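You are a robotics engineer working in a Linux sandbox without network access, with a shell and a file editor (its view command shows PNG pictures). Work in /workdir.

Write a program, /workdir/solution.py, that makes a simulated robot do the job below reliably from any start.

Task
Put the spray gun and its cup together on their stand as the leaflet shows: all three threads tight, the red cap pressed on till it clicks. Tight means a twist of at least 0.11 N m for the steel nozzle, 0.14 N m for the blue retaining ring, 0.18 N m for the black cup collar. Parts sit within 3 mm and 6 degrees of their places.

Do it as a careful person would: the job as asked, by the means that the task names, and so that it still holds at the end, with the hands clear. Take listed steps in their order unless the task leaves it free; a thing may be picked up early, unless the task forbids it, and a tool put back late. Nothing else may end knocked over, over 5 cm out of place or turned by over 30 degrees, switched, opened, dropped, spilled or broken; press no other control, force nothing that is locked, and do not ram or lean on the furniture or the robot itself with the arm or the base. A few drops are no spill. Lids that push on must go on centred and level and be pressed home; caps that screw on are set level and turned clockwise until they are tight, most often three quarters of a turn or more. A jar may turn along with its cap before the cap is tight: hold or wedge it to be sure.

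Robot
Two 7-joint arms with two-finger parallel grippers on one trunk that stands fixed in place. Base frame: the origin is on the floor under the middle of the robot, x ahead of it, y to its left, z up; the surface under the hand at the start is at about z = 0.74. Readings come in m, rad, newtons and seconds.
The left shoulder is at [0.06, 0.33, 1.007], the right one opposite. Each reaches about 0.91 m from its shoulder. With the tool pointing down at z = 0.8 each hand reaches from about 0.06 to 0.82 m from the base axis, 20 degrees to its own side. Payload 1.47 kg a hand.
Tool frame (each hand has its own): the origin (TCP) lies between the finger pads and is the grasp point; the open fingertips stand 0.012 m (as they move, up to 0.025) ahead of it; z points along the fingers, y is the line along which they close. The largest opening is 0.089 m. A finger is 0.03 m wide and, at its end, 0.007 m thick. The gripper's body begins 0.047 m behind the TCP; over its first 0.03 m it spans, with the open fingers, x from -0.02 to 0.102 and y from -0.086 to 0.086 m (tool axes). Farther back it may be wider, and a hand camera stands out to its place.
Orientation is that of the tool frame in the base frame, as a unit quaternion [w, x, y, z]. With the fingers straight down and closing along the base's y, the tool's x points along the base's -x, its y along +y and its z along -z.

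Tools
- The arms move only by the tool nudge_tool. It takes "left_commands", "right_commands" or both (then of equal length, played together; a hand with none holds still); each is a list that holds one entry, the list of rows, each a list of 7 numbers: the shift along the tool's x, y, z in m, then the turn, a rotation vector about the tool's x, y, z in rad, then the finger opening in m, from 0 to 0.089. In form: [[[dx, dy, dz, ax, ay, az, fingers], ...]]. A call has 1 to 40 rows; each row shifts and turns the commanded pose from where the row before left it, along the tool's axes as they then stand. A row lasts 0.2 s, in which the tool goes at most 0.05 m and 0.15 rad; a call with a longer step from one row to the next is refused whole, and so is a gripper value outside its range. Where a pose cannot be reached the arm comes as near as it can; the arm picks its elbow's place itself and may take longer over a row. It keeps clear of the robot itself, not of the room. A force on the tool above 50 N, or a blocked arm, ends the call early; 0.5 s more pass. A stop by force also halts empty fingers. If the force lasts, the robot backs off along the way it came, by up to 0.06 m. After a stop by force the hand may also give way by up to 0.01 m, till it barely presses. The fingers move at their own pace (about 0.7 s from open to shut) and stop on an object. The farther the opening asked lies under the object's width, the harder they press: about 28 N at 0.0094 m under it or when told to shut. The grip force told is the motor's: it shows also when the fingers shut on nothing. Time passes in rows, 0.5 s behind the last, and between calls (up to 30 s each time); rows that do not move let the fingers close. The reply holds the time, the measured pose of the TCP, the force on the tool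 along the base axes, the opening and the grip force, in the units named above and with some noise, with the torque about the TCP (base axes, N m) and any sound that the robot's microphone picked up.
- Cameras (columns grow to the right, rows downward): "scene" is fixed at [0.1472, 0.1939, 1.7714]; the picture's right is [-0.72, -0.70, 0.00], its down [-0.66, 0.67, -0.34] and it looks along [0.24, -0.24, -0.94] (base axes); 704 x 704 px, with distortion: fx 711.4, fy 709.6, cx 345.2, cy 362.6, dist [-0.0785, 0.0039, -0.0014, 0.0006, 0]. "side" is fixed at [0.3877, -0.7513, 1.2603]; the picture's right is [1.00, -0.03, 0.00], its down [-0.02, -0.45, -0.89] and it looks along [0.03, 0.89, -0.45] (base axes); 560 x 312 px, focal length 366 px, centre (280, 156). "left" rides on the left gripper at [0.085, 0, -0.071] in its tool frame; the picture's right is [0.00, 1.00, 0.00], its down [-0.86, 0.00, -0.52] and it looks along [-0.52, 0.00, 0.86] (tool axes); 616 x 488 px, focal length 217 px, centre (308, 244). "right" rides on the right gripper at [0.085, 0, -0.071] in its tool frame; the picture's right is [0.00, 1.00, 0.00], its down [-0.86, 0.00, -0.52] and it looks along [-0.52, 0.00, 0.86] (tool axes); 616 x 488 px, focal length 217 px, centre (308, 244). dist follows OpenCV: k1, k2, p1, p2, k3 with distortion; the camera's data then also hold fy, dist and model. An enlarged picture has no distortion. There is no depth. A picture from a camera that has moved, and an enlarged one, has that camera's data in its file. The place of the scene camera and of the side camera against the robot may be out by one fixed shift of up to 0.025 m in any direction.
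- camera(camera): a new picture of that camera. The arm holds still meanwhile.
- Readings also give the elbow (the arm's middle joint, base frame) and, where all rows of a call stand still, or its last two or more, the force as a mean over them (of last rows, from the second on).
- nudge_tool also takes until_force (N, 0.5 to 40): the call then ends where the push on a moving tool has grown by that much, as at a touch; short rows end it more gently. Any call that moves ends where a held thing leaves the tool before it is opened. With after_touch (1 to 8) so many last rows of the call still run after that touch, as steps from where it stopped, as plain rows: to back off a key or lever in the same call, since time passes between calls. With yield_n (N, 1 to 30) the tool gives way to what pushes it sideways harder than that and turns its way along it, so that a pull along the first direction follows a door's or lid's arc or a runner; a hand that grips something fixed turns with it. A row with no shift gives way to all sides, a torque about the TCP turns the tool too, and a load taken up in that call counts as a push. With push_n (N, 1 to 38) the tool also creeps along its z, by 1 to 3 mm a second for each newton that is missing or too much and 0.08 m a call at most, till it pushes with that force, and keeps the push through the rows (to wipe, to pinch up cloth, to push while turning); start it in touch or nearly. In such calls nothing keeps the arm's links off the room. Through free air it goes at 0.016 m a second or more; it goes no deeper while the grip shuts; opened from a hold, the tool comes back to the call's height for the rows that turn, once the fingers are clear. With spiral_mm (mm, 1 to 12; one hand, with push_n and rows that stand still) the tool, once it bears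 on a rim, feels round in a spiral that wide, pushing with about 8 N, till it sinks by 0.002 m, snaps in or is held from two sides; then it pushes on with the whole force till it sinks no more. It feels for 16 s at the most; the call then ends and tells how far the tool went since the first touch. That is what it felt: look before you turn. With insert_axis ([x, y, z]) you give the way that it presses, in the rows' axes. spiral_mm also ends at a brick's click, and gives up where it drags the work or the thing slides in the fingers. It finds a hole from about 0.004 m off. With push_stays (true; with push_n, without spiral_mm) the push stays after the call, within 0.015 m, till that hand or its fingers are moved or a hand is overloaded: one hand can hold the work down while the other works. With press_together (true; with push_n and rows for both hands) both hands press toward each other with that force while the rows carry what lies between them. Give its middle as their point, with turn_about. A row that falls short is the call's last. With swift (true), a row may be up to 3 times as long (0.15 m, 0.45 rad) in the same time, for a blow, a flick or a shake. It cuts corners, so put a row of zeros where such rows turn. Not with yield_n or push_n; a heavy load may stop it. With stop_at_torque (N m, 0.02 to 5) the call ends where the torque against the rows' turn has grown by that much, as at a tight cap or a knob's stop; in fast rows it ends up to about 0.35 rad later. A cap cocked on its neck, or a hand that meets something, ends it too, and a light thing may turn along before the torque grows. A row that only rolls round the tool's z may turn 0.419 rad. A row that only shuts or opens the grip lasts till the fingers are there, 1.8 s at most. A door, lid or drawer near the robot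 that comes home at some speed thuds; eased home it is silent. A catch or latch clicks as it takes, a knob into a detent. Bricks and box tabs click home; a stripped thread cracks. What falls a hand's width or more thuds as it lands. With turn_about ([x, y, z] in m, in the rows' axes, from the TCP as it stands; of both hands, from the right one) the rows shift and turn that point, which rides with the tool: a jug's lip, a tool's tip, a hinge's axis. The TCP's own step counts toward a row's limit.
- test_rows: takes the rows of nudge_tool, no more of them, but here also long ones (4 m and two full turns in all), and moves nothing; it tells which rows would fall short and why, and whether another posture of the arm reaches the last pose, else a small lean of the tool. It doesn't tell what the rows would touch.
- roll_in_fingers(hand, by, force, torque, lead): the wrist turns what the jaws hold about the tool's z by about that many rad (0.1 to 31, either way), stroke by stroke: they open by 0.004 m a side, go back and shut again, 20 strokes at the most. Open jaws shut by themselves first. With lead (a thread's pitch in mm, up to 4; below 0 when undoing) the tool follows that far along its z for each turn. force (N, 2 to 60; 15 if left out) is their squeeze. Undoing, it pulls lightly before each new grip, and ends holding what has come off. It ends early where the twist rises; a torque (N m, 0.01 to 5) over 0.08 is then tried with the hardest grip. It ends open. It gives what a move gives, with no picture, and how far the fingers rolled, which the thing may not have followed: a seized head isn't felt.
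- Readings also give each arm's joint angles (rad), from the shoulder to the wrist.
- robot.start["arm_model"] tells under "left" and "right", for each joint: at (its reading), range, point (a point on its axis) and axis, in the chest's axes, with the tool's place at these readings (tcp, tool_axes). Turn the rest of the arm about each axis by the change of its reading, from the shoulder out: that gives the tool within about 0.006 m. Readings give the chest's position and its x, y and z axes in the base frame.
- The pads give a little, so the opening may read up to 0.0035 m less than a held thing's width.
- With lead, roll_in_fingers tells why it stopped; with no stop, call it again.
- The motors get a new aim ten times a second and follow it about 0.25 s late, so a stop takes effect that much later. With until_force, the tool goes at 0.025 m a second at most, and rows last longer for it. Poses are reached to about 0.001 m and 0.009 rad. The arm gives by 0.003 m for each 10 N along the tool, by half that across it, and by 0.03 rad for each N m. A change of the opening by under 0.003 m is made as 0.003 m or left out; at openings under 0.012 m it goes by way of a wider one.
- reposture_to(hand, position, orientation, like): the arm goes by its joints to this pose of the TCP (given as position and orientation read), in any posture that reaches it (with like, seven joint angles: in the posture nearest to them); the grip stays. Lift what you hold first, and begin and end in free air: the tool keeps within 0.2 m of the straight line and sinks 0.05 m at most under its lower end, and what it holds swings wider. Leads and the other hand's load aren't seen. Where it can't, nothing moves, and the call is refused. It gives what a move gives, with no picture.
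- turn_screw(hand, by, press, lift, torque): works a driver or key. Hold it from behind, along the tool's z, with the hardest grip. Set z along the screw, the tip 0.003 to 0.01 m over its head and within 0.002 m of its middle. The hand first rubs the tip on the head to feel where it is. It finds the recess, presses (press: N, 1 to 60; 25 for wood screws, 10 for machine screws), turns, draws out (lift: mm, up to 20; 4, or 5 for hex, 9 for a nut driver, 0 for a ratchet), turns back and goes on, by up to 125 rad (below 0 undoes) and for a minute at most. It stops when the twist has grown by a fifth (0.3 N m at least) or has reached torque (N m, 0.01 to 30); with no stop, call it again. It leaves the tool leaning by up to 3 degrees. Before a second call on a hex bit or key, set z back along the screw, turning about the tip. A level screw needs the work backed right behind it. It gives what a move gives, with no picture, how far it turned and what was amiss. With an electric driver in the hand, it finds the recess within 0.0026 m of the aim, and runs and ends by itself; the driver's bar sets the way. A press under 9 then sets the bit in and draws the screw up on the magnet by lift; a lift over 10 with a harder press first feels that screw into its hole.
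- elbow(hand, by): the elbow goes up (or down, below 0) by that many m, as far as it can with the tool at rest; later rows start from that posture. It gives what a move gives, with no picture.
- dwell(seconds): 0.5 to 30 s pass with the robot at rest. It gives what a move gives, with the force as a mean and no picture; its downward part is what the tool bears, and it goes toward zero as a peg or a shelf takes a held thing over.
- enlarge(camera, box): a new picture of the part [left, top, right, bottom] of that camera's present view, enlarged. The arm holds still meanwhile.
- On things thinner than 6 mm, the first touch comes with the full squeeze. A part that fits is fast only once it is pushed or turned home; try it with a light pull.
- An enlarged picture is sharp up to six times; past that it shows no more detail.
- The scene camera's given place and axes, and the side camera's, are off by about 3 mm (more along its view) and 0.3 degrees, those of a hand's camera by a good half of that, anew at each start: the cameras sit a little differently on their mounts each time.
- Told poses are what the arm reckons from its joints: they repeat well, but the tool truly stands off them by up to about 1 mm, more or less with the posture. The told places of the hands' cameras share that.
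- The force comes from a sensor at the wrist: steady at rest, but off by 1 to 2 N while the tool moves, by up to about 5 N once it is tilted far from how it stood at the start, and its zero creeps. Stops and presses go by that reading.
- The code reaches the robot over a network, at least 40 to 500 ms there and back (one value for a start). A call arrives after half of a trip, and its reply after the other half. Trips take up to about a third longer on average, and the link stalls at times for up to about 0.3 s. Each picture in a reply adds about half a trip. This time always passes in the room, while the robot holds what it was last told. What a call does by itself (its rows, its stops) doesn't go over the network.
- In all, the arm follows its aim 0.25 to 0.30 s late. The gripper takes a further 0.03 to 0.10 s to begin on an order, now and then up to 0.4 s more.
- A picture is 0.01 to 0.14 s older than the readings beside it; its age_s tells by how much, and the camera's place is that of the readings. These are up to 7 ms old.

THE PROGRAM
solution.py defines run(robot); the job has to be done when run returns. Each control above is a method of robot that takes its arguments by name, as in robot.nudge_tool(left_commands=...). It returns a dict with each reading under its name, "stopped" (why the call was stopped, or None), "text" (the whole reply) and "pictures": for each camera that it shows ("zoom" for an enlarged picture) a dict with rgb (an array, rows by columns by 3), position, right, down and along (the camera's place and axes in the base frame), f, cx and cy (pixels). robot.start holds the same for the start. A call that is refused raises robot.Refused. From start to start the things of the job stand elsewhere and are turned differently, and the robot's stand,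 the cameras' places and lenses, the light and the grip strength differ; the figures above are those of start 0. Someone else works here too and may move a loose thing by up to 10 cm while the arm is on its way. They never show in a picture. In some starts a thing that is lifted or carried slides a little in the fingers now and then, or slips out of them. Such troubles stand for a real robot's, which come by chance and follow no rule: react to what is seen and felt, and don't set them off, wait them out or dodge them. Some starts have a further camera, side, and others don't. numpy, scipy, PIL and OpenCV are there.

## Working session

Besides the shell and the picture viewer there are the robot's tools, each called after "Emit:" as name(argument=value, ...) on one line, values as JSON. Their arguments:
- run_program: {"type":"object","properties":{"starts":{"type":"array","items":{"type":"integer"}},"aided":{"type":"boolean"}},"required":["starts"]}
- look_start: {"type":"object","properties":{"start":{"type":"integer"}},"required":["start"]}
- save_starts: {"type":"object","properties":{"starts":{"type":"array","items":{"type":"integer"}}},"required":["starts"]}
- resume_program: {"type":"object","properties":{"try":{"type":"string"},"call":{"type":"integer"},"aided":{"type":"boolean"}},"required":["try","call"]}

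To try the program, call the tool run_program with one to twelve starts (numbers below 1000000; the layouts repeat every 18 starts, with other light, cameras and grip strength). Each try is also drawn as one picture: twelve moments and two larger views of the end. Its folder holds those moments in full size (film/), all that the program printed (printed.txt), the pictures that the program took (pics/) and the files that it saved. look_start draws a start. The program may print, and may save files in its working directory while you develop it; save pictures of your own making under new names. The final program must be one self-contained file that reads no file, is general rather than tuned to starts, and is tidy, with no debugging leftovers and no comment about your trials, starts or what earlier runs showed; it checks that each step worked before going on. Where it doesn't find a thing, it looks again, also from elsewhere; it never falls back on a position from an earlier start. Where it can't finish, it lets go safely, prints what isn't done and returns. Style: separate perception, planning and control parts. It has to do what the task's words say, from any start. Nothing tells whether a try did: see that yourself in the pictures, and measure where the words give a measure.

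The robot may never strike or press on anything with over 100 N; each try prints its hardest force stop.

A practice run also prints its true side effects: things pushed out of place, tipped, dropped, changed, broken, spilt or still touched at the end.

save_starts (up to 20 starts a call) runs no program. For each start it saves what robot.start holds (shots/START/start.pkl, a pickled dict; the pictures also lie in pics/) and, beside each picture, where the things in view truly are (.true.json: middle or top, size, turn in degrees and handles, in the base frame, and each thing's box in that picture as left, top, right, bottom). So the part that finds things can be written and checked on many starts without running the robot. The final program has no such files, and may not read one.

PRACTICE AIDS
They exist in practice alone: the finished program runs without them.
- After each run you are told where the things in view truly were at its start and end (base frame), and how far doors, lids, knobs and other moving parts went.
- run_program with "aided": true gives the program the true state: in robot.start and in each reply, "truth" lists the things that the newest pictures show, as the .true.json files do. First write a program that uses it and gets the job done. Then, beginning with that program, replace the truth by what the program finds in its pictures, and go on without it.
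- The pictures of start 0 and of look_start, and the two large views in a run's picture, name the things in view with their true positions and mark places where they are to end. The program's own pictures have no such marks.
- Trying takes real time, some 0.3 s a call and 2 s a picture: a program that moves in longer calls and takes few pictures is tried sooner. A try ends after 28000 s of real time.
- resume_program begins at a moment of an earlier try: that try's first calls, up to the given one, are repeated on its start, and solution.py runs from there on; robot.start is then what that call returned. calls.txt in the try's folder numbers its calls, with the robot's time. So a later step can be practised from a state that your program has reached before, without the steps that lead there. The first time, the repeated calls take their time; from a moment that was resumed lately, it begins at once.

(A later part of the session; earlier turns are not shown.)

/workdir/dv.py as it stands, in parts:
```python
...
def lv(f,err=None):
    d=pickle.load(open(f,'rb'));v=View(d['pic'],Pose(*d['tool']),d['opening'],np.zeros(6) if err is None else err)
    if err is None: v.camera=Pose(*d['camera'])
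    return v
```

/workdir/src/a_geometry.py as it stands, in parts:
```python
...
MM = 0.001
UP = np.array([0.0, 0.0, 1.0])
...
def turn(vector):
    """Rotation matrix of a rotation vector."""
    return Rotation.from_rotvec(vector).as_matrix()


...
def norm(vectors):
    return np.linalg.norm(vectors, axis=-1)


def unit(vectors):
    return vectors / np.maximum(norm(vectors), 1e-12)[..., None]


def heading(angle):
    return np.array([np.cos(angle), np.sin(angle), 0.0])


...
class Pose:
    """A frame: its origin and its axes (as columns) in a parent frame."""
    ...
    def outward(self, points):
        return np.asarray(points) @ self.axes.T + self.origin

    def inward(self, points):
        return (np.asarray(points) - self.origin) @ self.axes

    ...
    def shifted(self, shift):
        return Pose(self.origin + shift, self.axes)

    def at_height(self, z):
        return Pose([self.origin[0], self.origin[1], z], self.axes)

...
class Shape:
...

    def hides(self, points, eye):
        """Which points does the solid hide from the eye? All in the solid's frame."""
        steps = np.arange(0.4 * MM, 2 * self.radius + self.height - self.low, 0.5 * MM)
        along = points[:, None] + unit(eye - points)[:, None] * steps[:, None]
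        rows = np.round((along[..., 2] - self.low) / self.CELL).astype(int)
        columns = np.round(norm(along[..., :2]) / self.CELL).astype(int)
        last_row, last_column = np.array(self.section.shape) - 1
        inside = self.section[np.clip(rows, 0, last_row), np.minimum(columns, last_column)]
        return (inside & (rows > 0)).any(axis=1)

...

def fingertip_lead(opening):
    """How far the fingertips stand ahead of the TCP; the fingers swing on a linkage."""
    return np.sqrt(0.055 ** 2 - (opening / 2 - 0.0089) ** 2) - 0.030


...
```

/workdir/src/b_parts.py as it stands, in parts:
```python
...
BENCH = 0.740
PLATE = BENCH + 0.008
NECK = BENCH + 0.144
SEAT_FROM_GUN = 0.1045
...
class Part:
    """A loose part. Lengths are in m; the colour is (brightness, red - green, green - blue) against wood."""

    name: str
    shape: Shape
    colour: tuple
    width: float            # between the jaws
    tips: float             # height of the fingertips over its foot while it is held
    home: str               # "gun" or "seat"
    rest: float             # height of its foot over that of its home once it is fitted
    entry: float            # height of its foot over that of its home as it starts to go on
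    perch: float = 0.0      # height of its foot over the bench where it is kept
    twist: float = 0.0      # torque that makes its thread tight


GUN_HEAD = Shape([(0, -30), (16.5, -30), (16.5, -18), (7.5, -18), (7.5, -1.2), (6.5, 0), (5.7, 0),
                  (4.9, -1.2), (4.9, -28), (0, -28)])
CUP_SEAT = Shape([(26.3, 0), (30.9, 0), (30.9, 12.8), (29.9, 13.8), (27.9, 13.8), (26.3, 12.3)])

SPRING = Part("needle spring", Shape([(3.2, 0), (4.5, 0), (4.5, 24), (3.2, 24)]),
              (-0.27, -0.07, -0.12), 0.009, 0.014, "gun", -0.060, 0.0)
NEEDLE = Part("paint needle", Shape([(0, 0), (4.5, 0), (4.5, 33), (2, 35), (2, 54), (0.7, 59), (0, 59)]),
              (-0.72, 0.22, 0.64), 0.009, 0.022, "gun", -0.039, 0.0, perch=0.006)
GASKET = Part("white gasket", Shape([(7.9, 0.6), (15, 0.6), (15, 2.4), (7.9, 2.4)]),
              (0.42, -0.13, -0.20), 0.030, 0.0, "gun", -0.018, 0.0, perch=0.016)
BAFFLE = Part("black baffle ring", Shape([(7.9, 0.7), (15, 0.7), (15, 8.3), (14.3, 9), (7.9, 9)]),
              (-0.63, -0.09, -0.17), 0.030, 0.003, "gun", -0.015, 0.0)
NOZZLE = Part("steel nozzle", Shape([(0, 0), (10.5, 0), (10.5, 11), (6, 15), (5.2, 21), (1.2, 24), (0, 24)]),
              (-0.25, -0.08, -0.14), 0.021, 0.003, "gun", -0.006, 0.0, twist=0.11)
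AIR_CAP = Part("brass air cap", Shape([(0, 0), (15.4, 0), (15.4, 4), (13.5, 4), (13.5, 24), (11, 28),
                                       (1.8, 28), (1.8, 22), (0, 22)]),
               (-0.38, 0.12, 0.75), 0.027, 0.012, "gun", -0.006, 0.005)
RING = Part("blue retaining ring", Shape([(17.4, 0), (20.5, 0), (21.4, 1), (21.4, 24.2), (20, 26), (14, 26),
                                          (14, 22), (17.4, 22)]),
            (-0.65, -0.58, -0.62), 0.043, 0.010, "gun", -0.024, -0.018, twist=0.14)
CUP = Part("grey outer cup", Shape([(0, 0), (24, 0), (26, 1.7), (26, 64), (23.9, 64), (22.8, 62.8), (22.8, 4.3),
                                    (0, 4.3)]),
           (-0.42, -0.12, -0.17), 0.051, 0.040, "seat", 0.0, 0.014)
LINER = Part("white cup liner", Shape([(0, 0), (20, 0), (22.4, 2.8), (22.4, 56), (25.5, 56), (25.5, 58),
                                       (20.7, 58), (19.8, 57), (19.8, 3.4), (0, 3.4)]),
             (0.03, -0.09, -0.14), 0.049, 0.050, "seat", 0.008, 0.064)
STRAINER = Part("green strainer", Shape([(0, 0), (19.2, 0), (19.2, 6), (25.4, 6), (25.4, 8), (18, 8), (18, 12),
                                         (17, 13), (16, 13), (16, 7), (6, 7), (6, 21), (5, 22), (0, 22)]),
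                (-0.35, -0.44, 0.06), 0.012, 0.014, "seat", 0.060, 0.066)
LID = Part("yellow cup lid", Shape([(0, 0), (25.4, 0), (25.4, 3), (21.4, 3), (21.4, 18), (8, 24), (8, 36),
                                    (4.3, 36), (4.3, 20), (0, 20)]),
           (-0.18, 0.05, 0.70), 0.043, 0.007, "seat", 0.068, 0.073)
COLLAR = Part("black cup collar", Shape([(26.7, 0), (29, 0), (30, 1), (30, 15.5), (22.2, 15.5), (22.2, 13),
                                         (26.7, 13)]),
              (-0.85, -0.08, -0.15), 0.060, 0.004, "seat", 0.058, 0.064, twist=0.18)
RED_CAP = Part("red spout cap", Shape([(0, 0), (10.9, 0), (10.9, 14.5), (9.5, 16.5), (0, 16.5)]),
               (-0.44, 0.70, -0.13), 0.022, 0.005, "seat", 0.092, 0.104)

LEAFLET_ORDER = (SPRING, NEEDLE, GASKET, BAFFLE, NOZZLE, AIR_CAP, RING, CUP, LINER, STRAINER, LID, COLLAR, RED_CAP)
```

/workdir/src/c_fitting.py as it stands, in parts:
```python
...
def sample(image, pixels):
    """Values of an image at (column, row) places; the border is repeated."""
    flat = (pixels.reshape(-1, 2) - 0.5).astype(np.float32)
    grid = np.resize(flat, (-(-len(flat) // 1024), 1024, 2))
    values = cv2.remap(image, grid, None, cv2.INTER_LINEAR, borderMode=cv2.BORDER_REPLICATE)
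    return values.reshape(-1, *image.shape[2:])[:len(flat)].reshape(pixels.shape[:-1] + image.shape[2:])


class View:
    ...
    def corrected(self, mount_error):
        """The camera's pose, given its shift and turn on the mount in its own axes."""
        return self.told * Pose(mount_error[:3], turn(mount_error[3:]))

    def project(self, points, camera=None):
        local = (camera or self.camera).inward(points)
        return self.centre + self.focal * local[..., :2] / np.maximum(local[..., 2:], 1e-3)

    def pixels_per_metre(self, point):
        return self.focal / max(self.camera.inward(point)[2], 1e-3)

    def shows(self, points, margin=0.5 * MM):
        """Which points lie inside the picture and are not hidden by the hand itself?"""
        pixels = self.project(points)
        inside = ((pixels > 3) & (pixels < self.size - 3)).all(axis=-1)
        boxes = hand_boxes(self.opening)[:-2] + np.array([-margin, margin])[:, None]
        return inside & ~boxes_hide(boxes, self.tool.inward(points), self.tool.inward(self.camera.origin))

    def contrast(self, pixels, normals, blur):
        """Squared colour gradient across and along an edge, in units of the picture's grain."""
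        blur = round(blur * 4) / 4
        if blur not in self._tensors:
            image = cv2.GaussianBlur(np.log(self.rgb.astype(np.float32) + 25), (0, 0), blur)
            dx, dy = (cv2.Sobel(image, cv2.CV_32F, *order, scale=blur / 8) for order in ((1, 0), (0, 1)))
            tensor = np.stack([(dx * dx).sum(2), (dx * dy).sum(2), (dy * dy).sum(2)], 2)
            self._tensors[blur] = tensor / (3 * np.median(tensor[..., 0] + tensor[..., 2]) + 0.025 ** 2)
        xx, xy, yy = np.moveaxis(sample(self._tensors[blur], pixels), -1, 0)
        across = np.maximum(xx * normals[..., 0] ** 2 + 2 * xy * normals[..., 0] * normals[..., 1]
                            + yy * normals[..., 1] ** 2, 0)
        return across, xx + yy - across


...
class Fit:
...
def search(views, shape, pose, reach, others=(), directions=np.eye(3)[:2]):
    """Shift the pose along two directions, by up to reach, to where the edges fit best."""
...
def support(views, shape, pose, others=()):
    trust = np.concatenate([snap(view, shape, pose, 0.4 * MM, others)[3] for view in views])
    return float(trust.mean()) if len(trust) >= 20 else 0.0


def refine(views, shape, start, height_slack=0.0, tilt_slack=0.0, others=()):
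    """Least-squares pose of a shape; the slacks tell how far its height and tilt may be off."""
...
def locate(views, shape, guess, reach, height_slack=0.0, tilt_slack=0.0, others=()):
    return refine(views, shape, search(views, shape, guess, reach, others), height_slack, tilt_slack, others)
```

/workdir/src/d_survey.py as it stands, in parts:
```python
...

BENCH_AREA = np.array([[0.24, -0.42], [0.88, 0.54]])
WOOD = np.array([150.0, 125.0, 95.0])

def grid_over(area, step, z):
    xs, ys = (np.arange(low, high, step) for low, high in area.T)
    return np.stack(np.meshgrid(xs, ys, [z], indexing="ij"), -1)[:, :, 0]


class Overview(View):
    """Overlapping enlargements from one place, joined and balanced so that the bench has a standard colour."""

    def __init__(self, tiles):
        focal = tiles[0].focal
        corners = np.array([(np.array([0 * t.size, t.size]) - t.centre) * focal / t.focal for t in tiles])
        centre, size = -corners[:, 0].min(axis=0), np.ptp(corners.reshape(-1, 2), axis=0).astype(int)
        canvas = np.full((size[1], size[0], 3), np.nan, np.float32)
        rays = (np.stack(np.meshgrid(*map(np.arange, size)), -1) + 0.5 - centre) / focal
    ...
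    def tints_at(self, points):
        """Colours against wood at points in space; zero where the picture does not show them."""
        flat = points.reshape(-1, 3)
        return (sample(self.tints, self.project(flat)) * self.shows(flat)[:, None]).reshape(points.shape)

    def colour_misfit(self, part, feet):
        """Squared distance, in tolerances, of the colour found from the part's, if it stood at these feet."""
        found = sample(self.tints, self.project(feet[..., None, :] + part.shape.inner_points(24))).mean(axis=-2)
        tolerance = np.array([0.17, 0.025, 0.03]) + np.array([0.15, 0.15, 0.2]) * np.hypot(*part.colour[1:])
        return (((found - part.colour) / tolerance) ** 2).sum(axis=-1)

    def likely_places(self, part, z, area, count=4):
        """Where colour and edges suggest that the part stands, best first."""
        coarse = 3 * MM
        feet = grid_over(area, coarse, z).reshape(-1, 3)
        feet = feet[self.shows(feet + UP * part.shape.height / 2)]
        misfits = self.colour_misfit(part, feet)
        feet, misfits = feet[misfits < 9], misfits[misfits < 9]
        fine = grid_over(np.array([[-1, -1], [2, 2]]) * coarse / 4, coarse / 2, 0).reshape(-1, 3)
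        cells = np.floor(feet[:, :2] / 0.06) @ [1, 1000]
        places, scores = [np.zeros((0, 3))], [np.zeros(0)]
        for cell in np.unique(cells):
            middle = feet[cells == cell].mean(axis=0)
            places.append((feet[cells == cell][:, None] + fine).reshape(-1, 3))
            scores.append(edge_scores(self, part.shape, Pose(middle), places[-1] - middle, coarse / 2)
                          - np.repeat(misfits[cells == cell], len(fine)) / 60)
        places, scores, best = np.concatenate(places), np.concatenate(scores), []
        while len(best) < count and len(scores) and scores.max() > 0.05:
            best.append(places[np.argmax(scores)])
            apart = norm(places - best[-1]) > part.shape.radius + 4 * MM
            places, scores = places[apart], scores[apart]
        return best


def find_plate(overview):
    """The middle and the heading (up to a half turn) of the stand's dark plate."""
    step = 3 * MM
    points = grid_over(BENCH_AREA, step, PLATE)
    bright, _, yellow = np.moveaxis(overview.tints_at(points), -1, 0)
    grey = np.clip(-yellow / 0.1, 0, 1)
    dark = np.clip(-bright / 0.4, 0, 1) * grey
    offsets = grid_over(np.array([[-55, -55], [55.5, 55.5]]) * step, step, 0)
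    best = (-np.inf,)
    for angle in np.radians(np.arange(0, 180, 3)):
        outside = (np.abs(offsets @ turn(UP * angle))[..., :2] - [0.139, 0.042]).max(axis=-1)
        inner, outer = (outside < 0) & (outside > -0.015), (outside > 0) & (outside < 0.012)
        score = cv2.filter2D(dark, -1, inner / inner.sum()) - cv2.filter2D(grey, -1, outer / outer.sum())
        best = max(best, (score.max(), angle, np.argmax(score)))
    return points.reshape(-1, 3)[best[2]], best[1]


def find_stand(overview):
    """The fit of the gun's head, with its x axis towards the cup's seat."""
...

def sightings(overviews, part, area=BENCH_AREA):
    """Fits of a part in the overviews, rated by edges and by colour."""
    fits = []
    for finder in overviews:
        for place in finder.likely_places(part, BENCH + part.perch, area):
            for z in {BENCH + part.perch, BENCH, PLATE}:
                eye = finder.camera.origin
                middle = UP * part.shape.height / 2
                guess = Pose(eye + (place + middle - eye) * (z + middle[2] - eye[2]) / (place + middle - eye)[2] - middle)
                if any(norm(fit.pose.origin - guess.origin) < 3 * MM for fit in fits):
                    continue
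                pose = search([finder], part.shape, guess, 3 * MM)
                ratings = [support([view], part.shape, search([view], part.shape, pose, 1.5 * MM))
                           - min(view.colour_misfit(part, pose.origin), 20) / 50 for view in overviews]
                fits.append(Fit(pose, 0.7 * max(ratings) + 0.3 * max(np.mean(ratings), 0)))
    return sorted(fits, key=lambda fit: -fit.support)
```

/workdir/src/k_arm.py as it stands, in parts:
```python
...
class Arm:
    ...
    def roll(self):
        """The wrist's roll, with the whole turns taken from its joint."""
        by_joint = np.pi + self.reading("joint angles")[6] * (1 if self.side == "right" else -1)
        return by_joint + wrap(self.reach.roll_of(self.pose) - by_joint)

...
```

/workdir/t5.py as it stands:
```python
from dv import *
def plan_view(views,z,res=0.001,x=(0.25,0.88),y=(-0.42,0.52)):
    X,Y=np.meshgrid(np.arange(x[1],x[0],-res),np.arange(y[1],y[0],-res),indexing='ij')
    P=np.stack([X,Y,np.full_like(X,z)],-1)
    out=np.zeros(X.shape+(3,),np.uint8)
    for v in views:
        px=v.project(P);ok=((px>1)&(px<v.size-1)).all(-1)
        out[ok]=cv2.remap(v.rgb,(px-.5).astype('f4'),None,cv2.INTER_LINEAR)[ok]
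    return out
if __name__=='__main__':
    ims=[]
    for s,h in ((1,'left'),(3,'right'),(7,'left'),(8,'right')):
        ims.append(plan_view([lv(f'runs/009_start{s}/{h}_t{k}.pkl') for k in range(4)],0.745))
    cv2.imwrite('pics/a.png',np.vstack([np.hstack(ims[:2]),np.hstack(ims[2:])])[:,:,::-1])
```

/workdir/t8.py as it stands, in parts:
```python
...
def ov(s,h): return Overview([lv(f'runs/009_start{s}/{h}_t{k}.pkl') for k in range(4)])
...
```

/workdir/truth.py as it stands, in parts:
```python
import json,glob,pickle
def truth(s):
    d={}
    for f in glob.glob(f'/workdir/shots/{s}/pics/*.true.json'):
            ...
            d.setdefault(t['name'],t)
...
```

```bash
cd /workdir && python3 - <<'E'
p='/workdir/src/b_parts.py';s=open(p).read()
s=s.replace('''    colour: tuple
''','''    colour: tuple
    clarity: float          # share of its outline's edges that a picture usually shows
''')
import re
cl={'-0.27, -0.07, -0.12':0.6,'-0.72, 0.22, 0.64':0.6,'0.42, -0.13, -0.20':0.95,'-0.63, -0.09, -0.17':0.87,'-0.25, -0.08, -0.14':0.72,'-0.38, 0.12, 0.75':0.75,'-0.65, -0.58, -0.62':0.8,'-0.42, -0.12, -0.17':0.75,'0.03, -0.09, -0.14':0.82,'-0.35, -0.44, 0.06':0.75,'-0.18, 0.05, 0.70':0.85,'-0.85, -0.08, -0.15':0.87,'-0.44, 0.70, -0.13':0.82}
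for k,v in cl.items(): s=s.replace(f'({k}), ',f'({k}), {v}, ')
s=s.replace('''SPRING = Part(''','''# The stand and the gun on it, as boxes around the gun's axis with x towards the seat: low and high corner.
STAND_BOXES = np.array([[(-0.128, -0.042, BENCH), (0.150, 0.042, PLATE)],
                        [(-0.150, -0.010, 0.775), (-0.110, 0.010, 0.815)],
                        [(-0.115, -0.016, PLATE), (-0.075, 0.016, 0.832)],
                        [(-0.080, -0.012, 0.790), (-0.015, 0.012, 0.845)],
                        [(0.015, -0.011, 0.790), (0.042, 0.011, 0.847)],
                        [(-0.019, -0.019, PLATE), (0.019, 0.019, 0.800)],
                        [(-0.014, -0.014, 0.800), (0.014, 0.014, 0.855)],
                        [(-0.010, 0.010, 0.780), (0.010, 0.030, 0.800)]])

SPRING = Part(''')
open(p,'w').write(s)
p='/workdir/src/a_geometry.py';s=open(p).read()
s=s.replace('''    def hides(self, points, eye):''','''    def rims(self, spacing=3 * MM):
        """Points on the circles that the outline's corners sweep."""
        return np.array([r * heading(angle) + z * UP for r, z in self.outline
                         for angle in np.linspace(0, 2 * np.pi, int(2 * np.pi * r / spacing) + 2)])

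    def hides(self, points, eye):''')
s=s.replace('''def fingertip_lead(''','''def grid_over(area, step, z):
    """Level grid of points between a low and a high corner."""
    xs, ys = (np.linspace(low, high, round((high - low) / step) + 1) for low, high in np.transpose(area)[:2])
    return np.stack(np.meshgrid(xs, ys, [z], indexing="ij"), -1)[:, :, 0]


def box_points(box):
    """Points all over the top of a box and at its lower corners."""
    top = grid_over(box, 4 * MM, box[1][2])
    return np.concatenate([top.reshape(-1, 3), top[[0, 0, -1, -1], [0, -1, 0, -1]] - UP * (box[1][2] - box[0][2])])


def fingertip_lead(''')
open(p,'w').write(s)
p='/workdir/src/c_fitting.py';s=open(p).read()
s=s.replace('''    def contrast(self''','''    def outlines(self, bodies, margin=3):
        """Mask of the picture's pixels that are covered by convex bodies, each given by its points."""
        mask = np.zeros(self.rgb.shape[:2], np.uint8)
        for body in bodies:
            cv2.fillConvexPoly(mask, cv2.convexHull(np.round(self.project(body)).astype(np.int32)), 1)
        return cv2.dilate(mask, np.ones((2 * margin + 1,) * 2, np.uint8)).astype(np.float32)

    def contrast(self''')
open(p,'w').write(s)
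p='/workdir/src/d_survey.py';s=open(p).read()
a=s.index('def grid_over');b=s.index('class Overview')
s=s[:a]+s[b:]
s=s.replace("BENCH_AREA = np.array([[0.24, -0.42], [0.88, 0.54]])","BENCH_AREA = np.array([[0.24, -0.42], [0.90, 0.54]])")
s=s.replace("grid_over(np.array([[-1, -1], [2, 2]]) * coarse / 4, coarse / 2, 0)","grid_over(np.array([[-1, -1], [1, 1]]) * coarse / 4, coarse / 2, 0)")
s=s.replace("grid_over(np.array([[-55, -55], [55.5, 55.5]]) * step, step, 0)","grid_over(np.array([[-55, -55], [55, 55]]) * step, step, 0)")
s=s.replace('''    def likely_places(self, part, z, area, count=4):
        """Where colour and edges suggest that the part stands, best first."""
        coarse = 3 * MM
        feet = grid_over(area, coarse, z).reshape(-1, 3)
        feet = feet[self.shows(feet + UP * part.shape.height / 2)]
''','''    def likely_places(self, part, covered, count=3):
        """Where colour and edges suggest that the part stands, outside the covered pixels; best first."""
        coarse = 3 * MM
        middles = grid_over(BENCH_AREA, coarse, BENCH + part.perch + part.shape.height / 2).reshape(-1, 3)
        middles = middles[(norm(self.tints_at(middles + [part.shape.radius * 0.6, 0, 0])[:, 1:]) > 0.05)
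                          & (sample(covered, self.project(middles)) < 0.5)]
        feet = middles - UP * part.shape.height / 2
''')
a=s.index('def sightings')
s=s[:a]+'''def sightings(overviews, part, covered):
    """Poses at which the overviews seem to show a part; a support of 1 stands for a usual, clear sight."""
    def rated(view, pose):
        pose = search([view], part.shape, pose, 2 * MM)
        edges = support([view], part.shape, pose) / part.clarity
        return Fit(pose, max(edges - view.colour_misfit(part, pose.origin) / 50, 0))

    fits = []
    for finder in overviews:
        for place in finder.likely_places(part, covered[finder]):
            if any(norm(fit.pose.origin - place) < 4 * MM for fit in fits):
                continue
            first = rated(finder, Pose(place))
            if first.support < 0.6:
                continue
            ray = first.pose.origin + UP * part.shape.height / 2 - finder.camera.origin
            options = []
            for rise in {0.0, -part.perch, PLATE - BENCH - part.perch}:
                pose = first.pose.shifted(ray * rise / ray[2])
                second = max([rated(view, pose).support for view in overviews if view is not finder], default=0)
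                options.append(Fit(pose, 0.7 * first.support + 0.3 * max(second, 0.4) - 0.04 * (rise != 0)))
            fits.append(max(options, key=lambda fit: fit.support))
    return fits


def find_parts(overviews, parts, bodies):
    """Poses of those parts that the overviews show beside the known bodies; plain ones are sought first."""
    found, bodies = {}, list(bodies)
    for part in sorted(parts, key=lambda part: -np.hypot(*part.colour[1:]) * part.shape.radius):
        covered = {view: view.outlines(bodies, 0) for view in overviews}
        best = max(sightings(overviews, part, covered), key=lambda fit: fit.support, default=None)
        if best and best.support > 0.7:
            found[part] = best.pose
            bodies.append(best.pose.outward(part.shape.rims()))
    return found


def find_sheets(overviews, bodies):
    """Points on whatever is made of paper or card, taken to lean back like the leaflet."""
    step = 6 * MM
    points = grid_over(BENCH_AREA, step, BENCH)
    paper = np.zeros(points.shape[:2], np.uint8)
    for view in overviews:
        bright, _, yellow = np.moveaxis(view.tints_at(points), -1, 0)
        paper |= (bright > 0) & (yellow < -0.06) & (sample(view.outlines(bodies), view.project(points)) == 0)
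    count, labels, statistics, _ = cv2.connectedComponentsWithStats(paper)
    sheets = []
    for label in np.flatnonzero(statistics[1:, cv2.CC_STAT_AREA] * step ** 2 > 0.008) + 1:
        sheet = np.zeros_like(paper)
        cv2.fillConvexPoly(sheet, cv2.convexHull(cv2.findNonZero((labels == label).astype(np.uint8))), 1)
        heights = np.minimum(2 * step * cv2.distanceTransform(sheet, cv2.DIST_L2, 5), 0.26)
        sheets.append((points + UP * heights[..., None])[sheet > 0])
    return sheets


def find_clutter(overviews, bodies):
    """Points on top of the low things that are neither bare bench nor one of the known bodies."""
    points = grid_over(BENCH_AREA, 3 * MM, BENCH + 0.012)
    bare = strange = np.zeros(points.shape[:2], bool)
    for view in overviews:
        odd = norm(view.tints_at(points)[..., 1:]) > 0.08
        bare = bare | (~odd & view.shows(points.reshape(-1, 3)).reshape(odd.shape))
        strange = strange | (odd & (sample(view.outlines(bodies, 5), view.project(points)) == 0))
    solid = cv2.morphologyEx((strange & ~bare).astype(np.uint8), cv2.MORPH_OPEN, np.ones((4, 4), np.uint8))
    return points[solid > 0] + UP * 0.004
'''
open(p,'w').write(s)
E
cat > t9.py <<'E'
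from t8 import *
from t5 import plan_view
for s in map(int,sys.argv[1:]):
    T=truth(s);O=[ov(s,h) for h in('left','right')]
    G=[find_stand(o).pose for o in O];g0=np.mean([g.origin for g in G],0)
    for o,g in zip(O,G): o.camera=o.camera.shifted(g0-g.origin)
    st=Pose([*g0[:2],0],G[0].axes)
    B=[st.outward(box_points(b)) for b in STAND_BOXES]+[g0+GUN_HEAD.rims(),st.outward(CUP_SEAT.rims()+[SEAT_FROM_GUN,0,PLATE])]
    t=time.time();sheets=find_sheets(O,B)
    F=find_parts(O,LEAFLET_ORDER,B[1:]+[x*[1,1,0]+UP*BENCH for x in sheets]);out=[]
    for p in LEAFLET_ORDER:
        g=np.array([*T[p.name]['centre'][:2],T[p.name]['foot_top_z'][0]])
        out.append('%s %s'%(p.name.split()[-1][:4],'MISSING' if p not in F else np.round((F[p].origin-g)*1000).astype(int)))
    B+=[F[p].outward(p.shape.rims()) for p in F]
    C=find_clutter(O,B);sheets=find_sheets(O,B)
    print(s,'; '.join(out),round(time.time()-t),flush=True)
    o=O[s%2];im=np.clip(o.rgb,0,255).astype('uint8').copy()
    for b in B: cv2.polylines(im,[cv2.convexHull(o.project(b).astype('i4'))],True,(0,255,0))
    for q in o.project(C): cv2.circle(im,(int(q[0]),int(q[1])),1,(255,0,0),-1)
    for x in sheets:
        for q in o.project(x*[1,1,0]+UP*BENCH): cv2.circle(im,(int(q[0]),int(q[1])),1,(0,0,255),-1)
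    cv2.imwrite(f'pics/ov{s}.png',im[::-1,::-1,::-1])
E
python3 t9.py 0 1 2 3 & python3 t9.py 4 6 7 8; wait; python3 mont.py a 2 950 pics/ov1.png pics/ov6.png pics/ov7.png pics/ov8.png
```

```text
0 spri [ 1 -1  0]; need [ 0 -2  0]; gask [-1 -1  0]; ring [ 0 -1  0]; nozz [ 0 -1  0]; cap [ 0 -2  0]; ring [ 0 -1  0]; cup [-1 -1  0]; line [-1  0  0]; stra [-1  0  0]; lid [-1 -1  0]; coll [ 0 -1  0]; cap [ 0 -1  0] 12
4 spri [ 3 -1  0]; need [-1  0  0]; gask [-1  0  0]; ring [ 0 -1  0]; nozz [1 0 0]; cap [1 4 8]; ring [ 2 -1  0]; cup [-2 -1  0]; line [-1  1  0]; stra [-1  1  0]; lid [ 0 -1  0]; coll [-1  2  0]; cap [ 2 -1  0] 13
1 spri [ 3 -1  0]; need [ 2 -1  0]; gask [ 2 -1  0]; ring [2 0 0]; nozz [ 2 -1  0]; cap [ 2 -1  0]; ring [2 0 0]; cup [1 0 0]; line [2 1 0]; stra [ 1 -1  0]; lid [ 2 -1  0]; coll [2 0 0]; cap [2 0 0] 13
6 spri [ 19 -19   0]; need [168   4   0]; gask [-167   -9    0]; ring [168   6   0]; nozz [-166   -9    0]; cap [169   4   0]; ring [-166   -9    0]; cup [-167   -9    0]; line [-167   -9    0]; stra [-168   -8    0]; lid [167   1   0]; coll [-166   -9    0]; cap [-166  -10    0] 13
2 spri [-1  4  0]; need [0 3 0]; gask [0 2 0]; ring [1 3 0]; nozz [0 2 0]; cap [ 1 -1  0]; ring [1 3 0]; cup [1 3 0]; line [0 3 0]; stra [0 4 0]; lid [0 3 0]; coll [1 2 0]; cap [0 2 0] 11
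7 spri [-89  11   0]; need [ 1 -2  0]; gask [ 0 -1  0]; ring [ 0 -1  0]; nozz [ 0 -1  0]; cap [ 0 -1  0]; ring [ 0 -2  0]; cup [ 1 -1  0]; line [1 0 0]; stra [ 1 -1  0]; lid [ 0 -1  0]; coll [ 1 -2  0]; cap [ 1 -1  0] 10
3 spri [-3 -2  8]; need [0 1 0]; gask [0 2 0]; ring [-1  4  0]; nozz [-2  5  0]; cap [-1  2  0]; ring [-3  3  0]; cup [-2  4  0]; line [-1  0  8]; stra [-7 -1  8]; lid [1 2 0]; coll [-1  0  0]; cap [-2  1  0] 12
8 spri [2 2 0]; need [1 1 0]; gask [2 2 0]; ring [2 1 0]; nozz [2 1 0]; cap [3 2 0]; ring [3 1 0]; cup [2 2 0]; line [1 3 0]; stra [1 1 0]; lid [3 2 0]; coll [2 3 0]; cap [2 1 0] 13
```

View /workdir/pics/a.png

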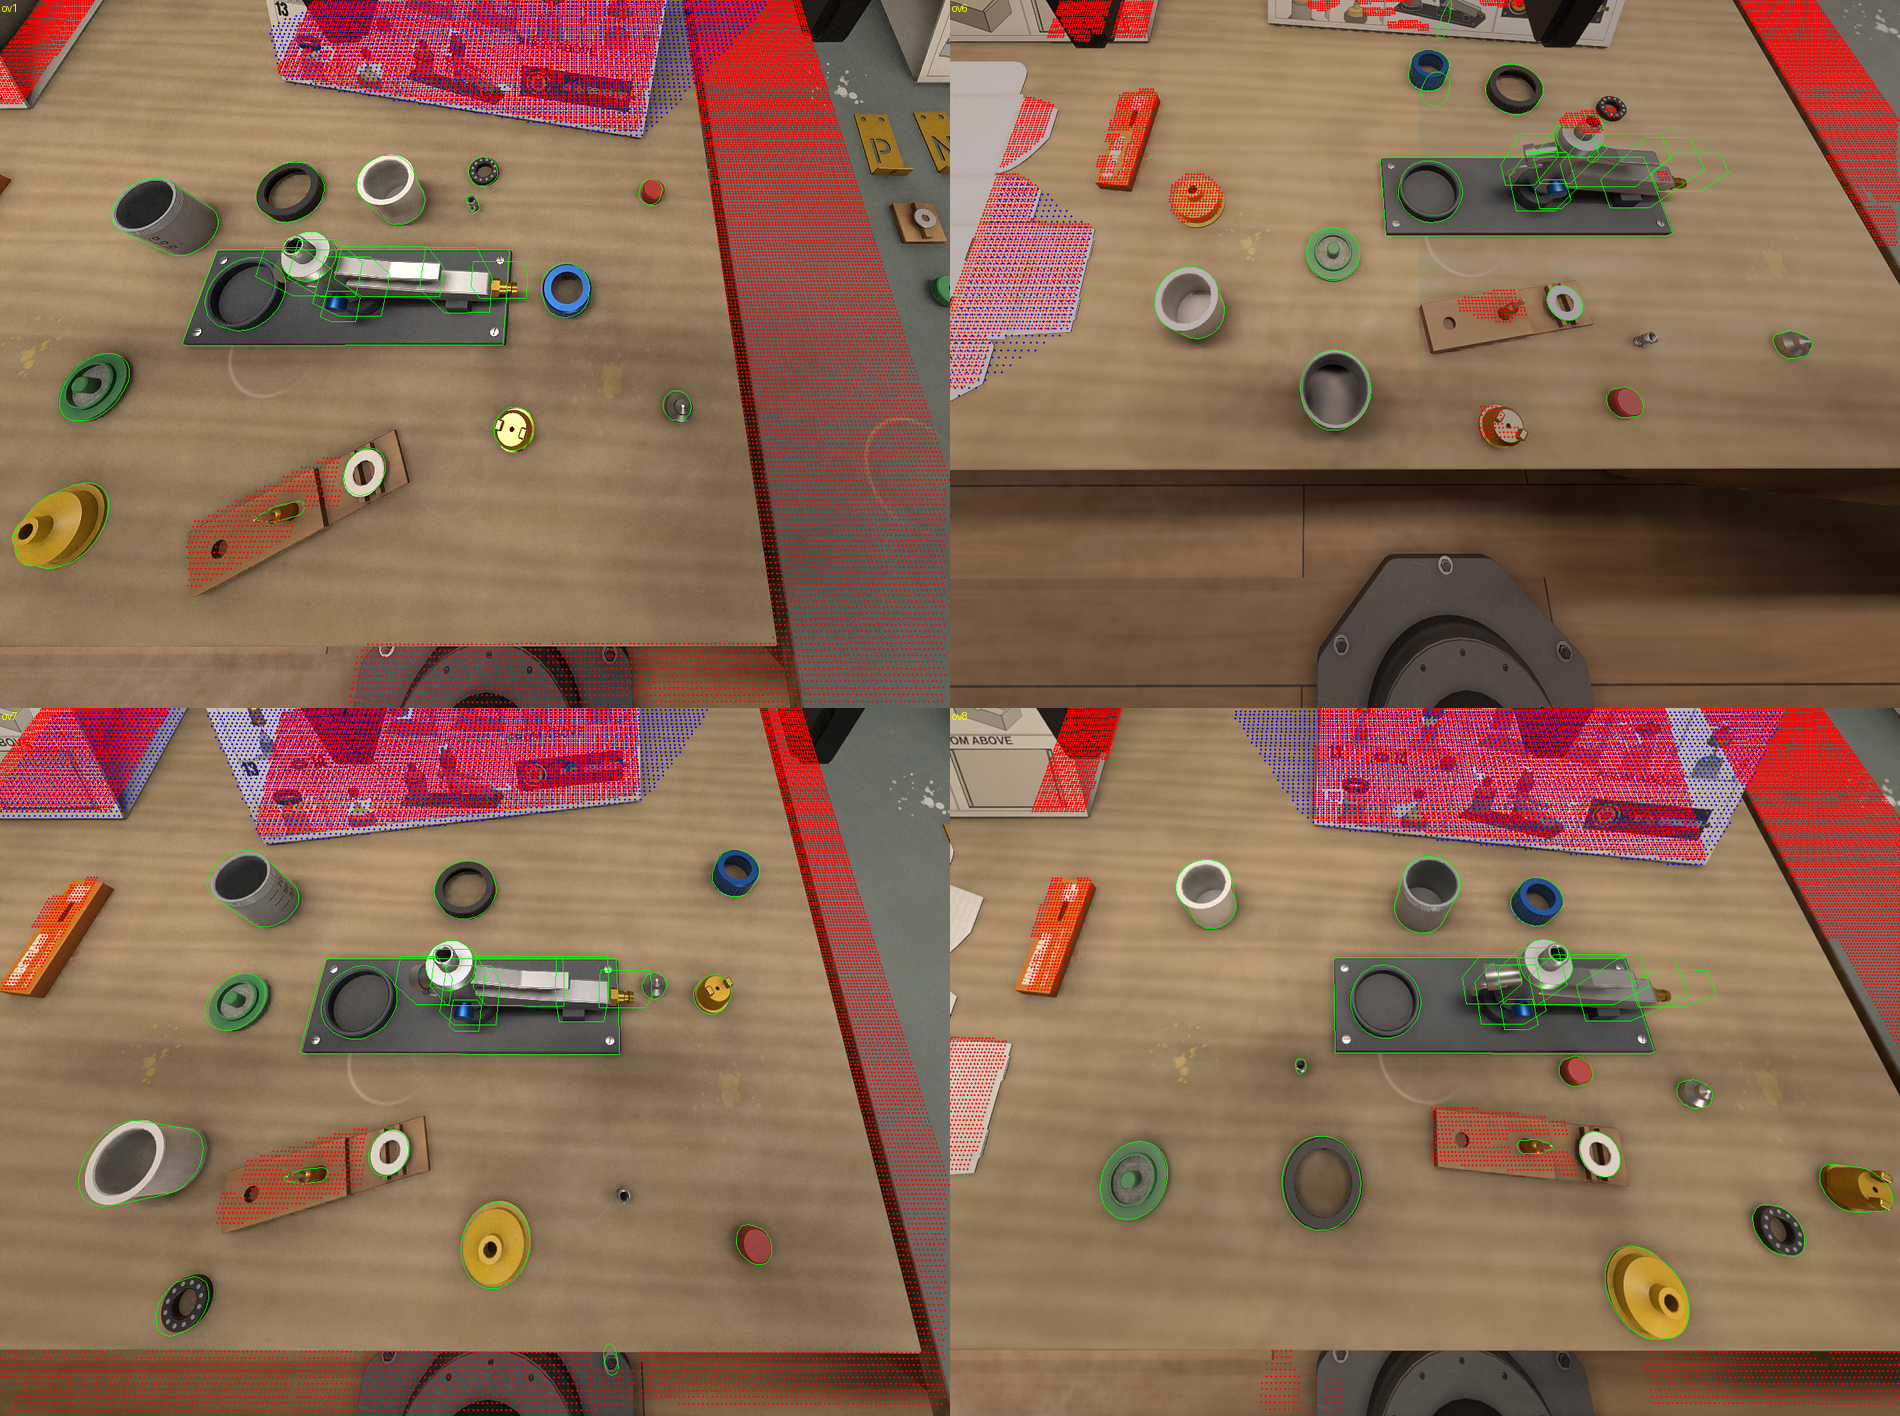

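```bash
cd /workdir && cat > t10.py <<'E'
from t8 import *
ims=[]
for h in('left','right'):
    o=ov(6,h);print(find_plate(o),find_stand(o).support)
    points = grid_over(BENCH_AREA, 0.0015, PLATE)
    bright, red, yellow = np.moveaxis(o.tints_at(points), -1, 0)
    grey = np.clip(-yellow / 0.1, 0, 1);dark = np.clip(-bright / 0.4, 0, 1) * grey
    rgb=np.clip(sample(o.rgb,o.project(points)),0,255)
    ims.append(np.hstack([rgb[::-1,::-1,::-1]]+[np.dstack([x[::-1,::-1]*255]*3) for x in(grey,dark)]))
cv2.imwrite('pics/a.png',np.vstack(ims).astype('uint8'))
E
python3 t10.py
```

```text
(array([0.62, 0.02, 0.75]), np.float64(1.5707963267948966)) 0.6764985838569396
(array([ 0.3 , -0.04,  0.75]), np.float64(1.5707963267948966)) 0.15825495481610302
```

View /workdir/pics/a.png

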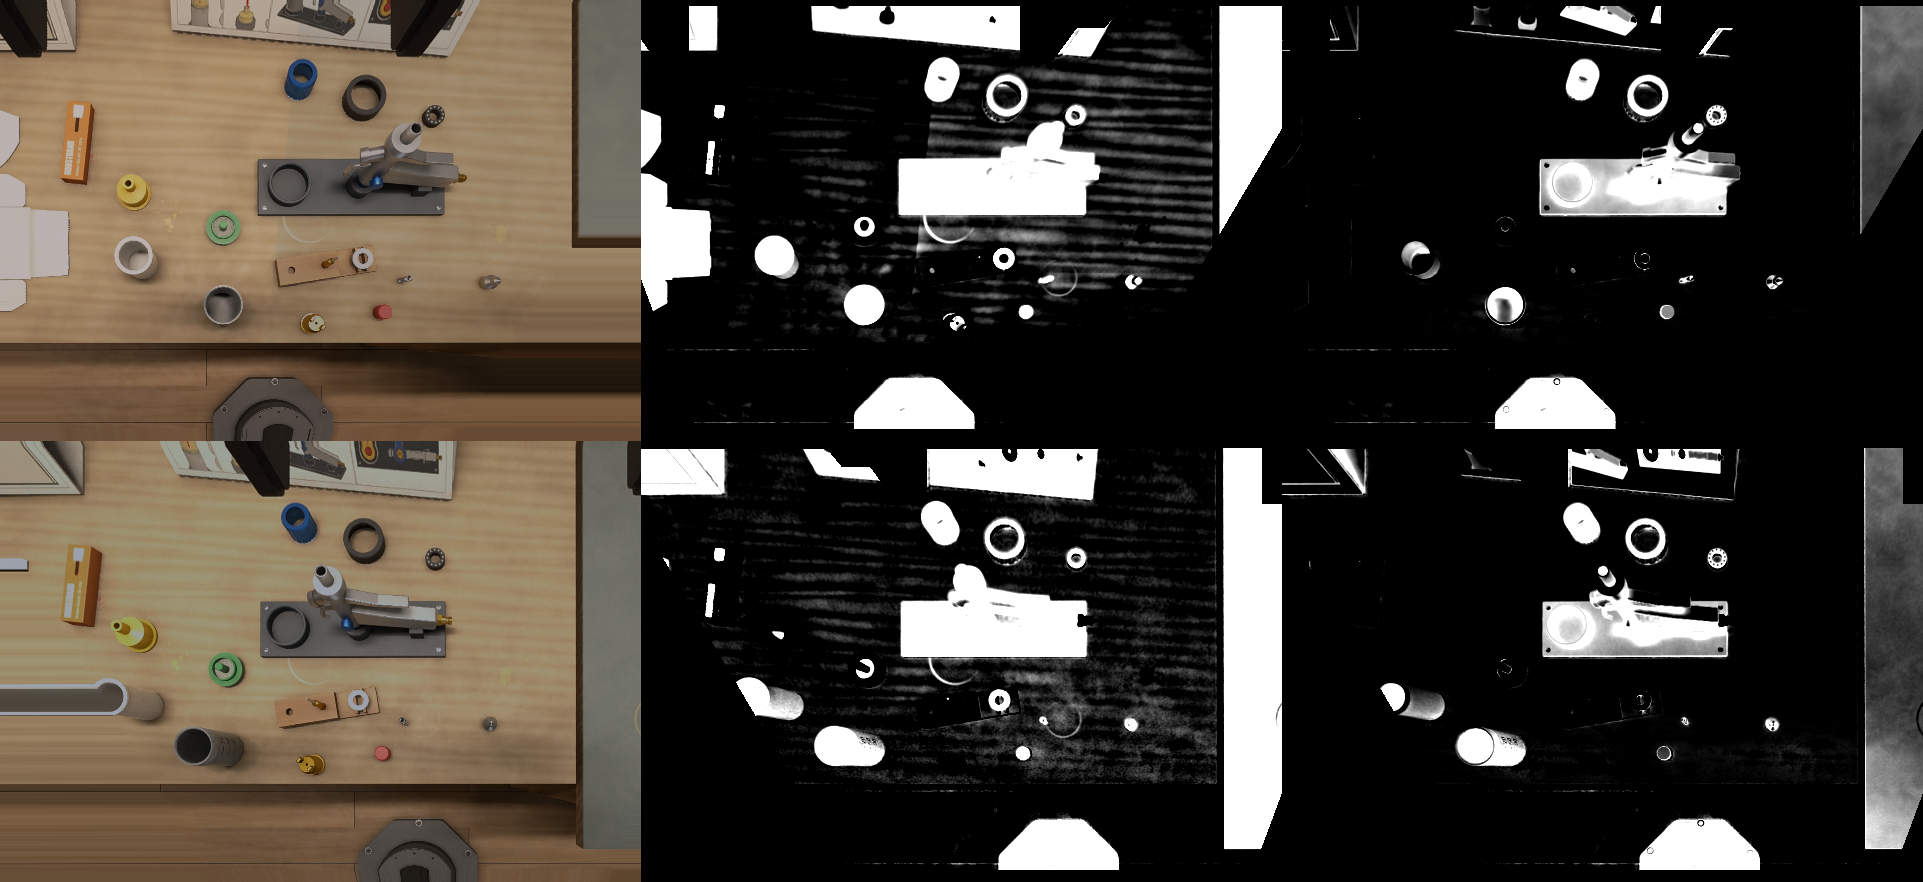

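```bash
cd /workdir && python3 - <<'E'
p='/workdir/src/d_survey.py';s=open(p).read()
a=s.index('def find_plate');b=s.index('def sightings')
s=s[:a]+'''def find_plate(overviews):
    """The middle and the heading (up to a half turn) of the stand's grey plate."""
    step = 3 * MM
    points = grid_over(BENCH_AREA, step, PLATE)
    grey = np.mean([np.clip(-view.tints_at(points)[..., 2] / 0.1, 0, 1) for view in overviews], axis=0) ** 2
    offsets = grid_over(np.array([[-55, -55], [55, 55]]) * step, step, 0)
    best = (-np.inf,)
    for angle in np.radians(np.arange(0, 180, 3)):
        outside = (np.abs(offsets @ turn(UP * angle))[..., :2] - STAND_HALF_SIZE).max(axis=-1)
        inner, outer = (outside < 0) & (outside > -0.015), (outside > 0) & (outside < 0.012)
        score = cv2.filter2D(grey, -1, inner / inner.sum() - outer / outer.sum())
        best = max(best, (score.max(), angle, np.argmax(score)))
    return points.reshape(-1, 3)[best[2]], best[1]


def find_stand(overviews):
    """The stand's frame: on the floor under the gun's axis, with x towards the cup's seat."""
    middle, angle = find_plate(overviews)
    fits = []
    for towards_seat in (angle, angle + np.pi):
        guess = Pose(middle - STAND_MIDDLE * heading(towards_seat), turn(UP * towards_seat))
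        fits += [locate([view], GUN_HEAD, guess.at_height(NECK), 0.012) for view in overviews]
    best = max(fits, key=lambda fit: fit.support)
    return best.pose.at_height(0) if best.support > 0.5 else None


def calibrate(views, landmarks):
    """A camera's error on its mount and the places of some landmarks, from views all round them.

    The landmarks are (shape, rough place) pairs of known height; each view comes with its landmark's index.
    Returns None unless the views agree.
    """
    rays = []
    for view, index in views:
        shape, place = landmarks[index]
        fit = locate([view], shape, Pose(place), 0.010)
        if fit.support > 0.35:
            rays.append((view, index, unit(view.camera.inward(fit.pose.origin))))

    def places(values):
        return [place + np.append(shift, 0) for (_, place), shift in zip(landmarks, values[6:].reshape(-1, 2))]

    def misfit(values):
        gaps = [np.cross(ray, view.corrected(values[:6]).inward(places(values)[index])) for view, index, ray in rays]
        return np.concatenate([np.ravel(gaps) / (0.3 * MM), values[:3] / 0.004, values[3:6] / 0.006])

    if min(sum(index == k for _, index, _ in rays) for k in range(len(landmarks))) < 2:
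        return None
    result = least_squares(misfit, np.zeros(6 + 2 * len(landmarks)), x_scale=MM, loss="soft_l1")
    agreed = np.median(norm(result.fun[:-6].reshape(-1, 3))) < 2
    return (result.x[:6], places(result.x)) if agreed else None


'''+s[b:]
s=s.replace('''    def likely_places(self, part, covered, count=3):''','''    def likely_places(self, part, stand, covered, count=3):''')
s=s.replace("middles = grid_over(BENCH_AREA, coarse, BENCH + part.perch + part.shape.height / 2).reshape(-1, 3)","middles = stand.outward(grid_over(BENCH_TOP, coarse, BENCH + part.perch + part.shape.height / 2)).reshape(-1, 3)")
s=s.replace("def sightings(overviews, part, covered):","def sightings(overviews, part, stand, covered):").replace("finder.likely_places(part, covered[finder])","finder.likely_places(part, stand, covered[finder])")
s=s.replace("def find_parts(overviews, parts, bodies):","def find_parts(overviews, parts, stand, bodies):").replace("sightings(overviews, part, covered), key","sightings(overviews, part, stand, covered), key")
s=s.replace('''    count, labels, statistics, _ = cv2.connectedComponentsWithStats(paper)
    sheets = []
    for label in np.flatnonzero(statistics[1:, cv2.CC_STAT_AREA] * step ** 2 > 0.008) + 1:
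''','''    _, labels, statistics, _ = cv2.connectedComponentsWithStats(paper)
    sheets = []
    for label in np.flatnonzero(statistics[1:, 2:4].max(axis=1) * step > 0.17) + 1:
''')
s=s.replace("BENCH_AREA = np.array([[0.24, -0.42], [0.90, 0.54]])","BENCH_AREA = np.array([[0.24, -0.42], [0.96, 0.54]])")
s=s.replace("(bright > 0) & (yellow < -0.06)","(bright > -0.1) & (yellow < -0.06) & (red > -0.2)").replace("bright, _, yellow = np.moveaxis(view.tints_at(points), -1, 0)","bright, red, yellow = np.moveaxis(view.tints_at(points), -1, 0)")
s+='''

def measure_part(views, part, guess, reach, others):
    """The fit of an upright part in close views of it, or None; its height is taken from the parallax."""
    pose = search(views[-1:], part.shape, guess, reach, others)
    ray = pose.origin + UP * part.shape.height / 2 - views[-1].camera.origin
    heights = {guess.origin[2], BENCH, PLATE, BENCH + part.perch} if len(views) > 1 else {guess.origin[2]}
    fits = [refine(views, part.shape, pose.shifted(ray * (z - pose.origin[2]) / ray[2]), others=others)
            for z in heights]
    best = max(fits, key=lambda fit: fit.support)
    return best if best.support > 0.65 * part.clarity else None


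def horn_heading(views, cap):
    """The direction (up to a half turn) in which the air cap's two horns lie."""
    angles = np.radians(np.arange(0, 180, 2))
    scores = np.zeros(len(angles))
    for view in views:
        blur = np.clip(0.4 * MM * view.pixels_per_metre(cap.origin), 1, 4)
        for index, angle in enumerate(angles):
            corners = np.concatenate([Pose(cap.origin, turn(UP * side)).outward(HORN_TOP) for side in (angle, angle + np.pi)])
            starts, ends = corners, np.roll(corners.reshape(2, 4, 3), 1, axis=1).reshape(8, 3)
            points = starts + np.linspace(0.1, 0.9, 7)[:, None, None] * (ends - starts)
            along = unit(view.project(ends) - view.project(starts))
            across, beside = view.contrast(view.project(points), along[:, ::-1] * [-1, 1], blur)
            scores[index] += ((across - beside) / (across + beside + 2 * np.sqrt(across) + 1)).mean()
    return angles[np.argmax(scores)]
'''
open(p,'w').write(s)
p='/workdir/src/b_parts.py';s=open(p).read()
s=s.replace('''# The stand and the gun on it, as boxes around the gun's axis with x towards the seat: low and high corner.
''','''HORN_TOP = np.array([(7.5, -4, 37), (13.5, -4, 37), (13.5, 4, 37), (7.5, 4, 37)]) * MM
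PARTS_BLOCK = np.array([(-0.070, -0.020, BENCH), (0.080, 0.020, BENCH + 0.016)])   # round the needle, x to the gasket

# In the stand's frame, which has the gun on its z axis and x towards the seat; boxes by low and high corner.
STAND_MIDDLE, STAND_HALF_SIZE = 0.011, np.array([0.139, 0.042])
BENCH_TOP = np.array([(-0.325, -0.330), (0.450, 0.235)])
''')
open(p,'w').write(s)
E
python3 - <<'E'
import sys; sys.path.insert(0,'/workdir')
from dv import *
from truth import truth
import glob
T=truth(11)['brass air cap'];E=pickle.load(open('runs/008_start11/cal.pkl','rb'))
ims=[];V=[]
for f in sorted(glob.glob('runs/008_start11/*capbr*.pkl')):
    v=lv(f,E['right'][:6]);fit=locate([v],AIR_CAP.shape,Pose([*T['centre'][:2],.74]),0.005)
    a=horn_heading([v],fit.pose);print(np.degrees(a),T['yaw']);V.append(v)
    im=cv2.resize(v.rgb[:,:,::-1].copy(),None,fx=1.5,fy=1.5,interpolation=cv2.INTER_CUBIC)
    for side in (0,np.pi): cv2.polylines(im,[(v.project(Pose(fit.pose.origin,turn(UP*(a+side))).outward(HORN_TOP))*1.5*16).astype('i4')],True,(0,255,0),1,cv2.LINE_AA,4)
    c=(v.project(fit.pose.origin+UP*.02)*1.5).astype(int);ims.append(cv2.getRectSubPix(im,(460,460),tuple(map(float,c))))
cv2.imwrite('pics/a.png',np.hstack(ims))
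E
```

```text
166.0 -14.0
166.0 -14.0
164.0 -14.0
168.0 -14.0
```

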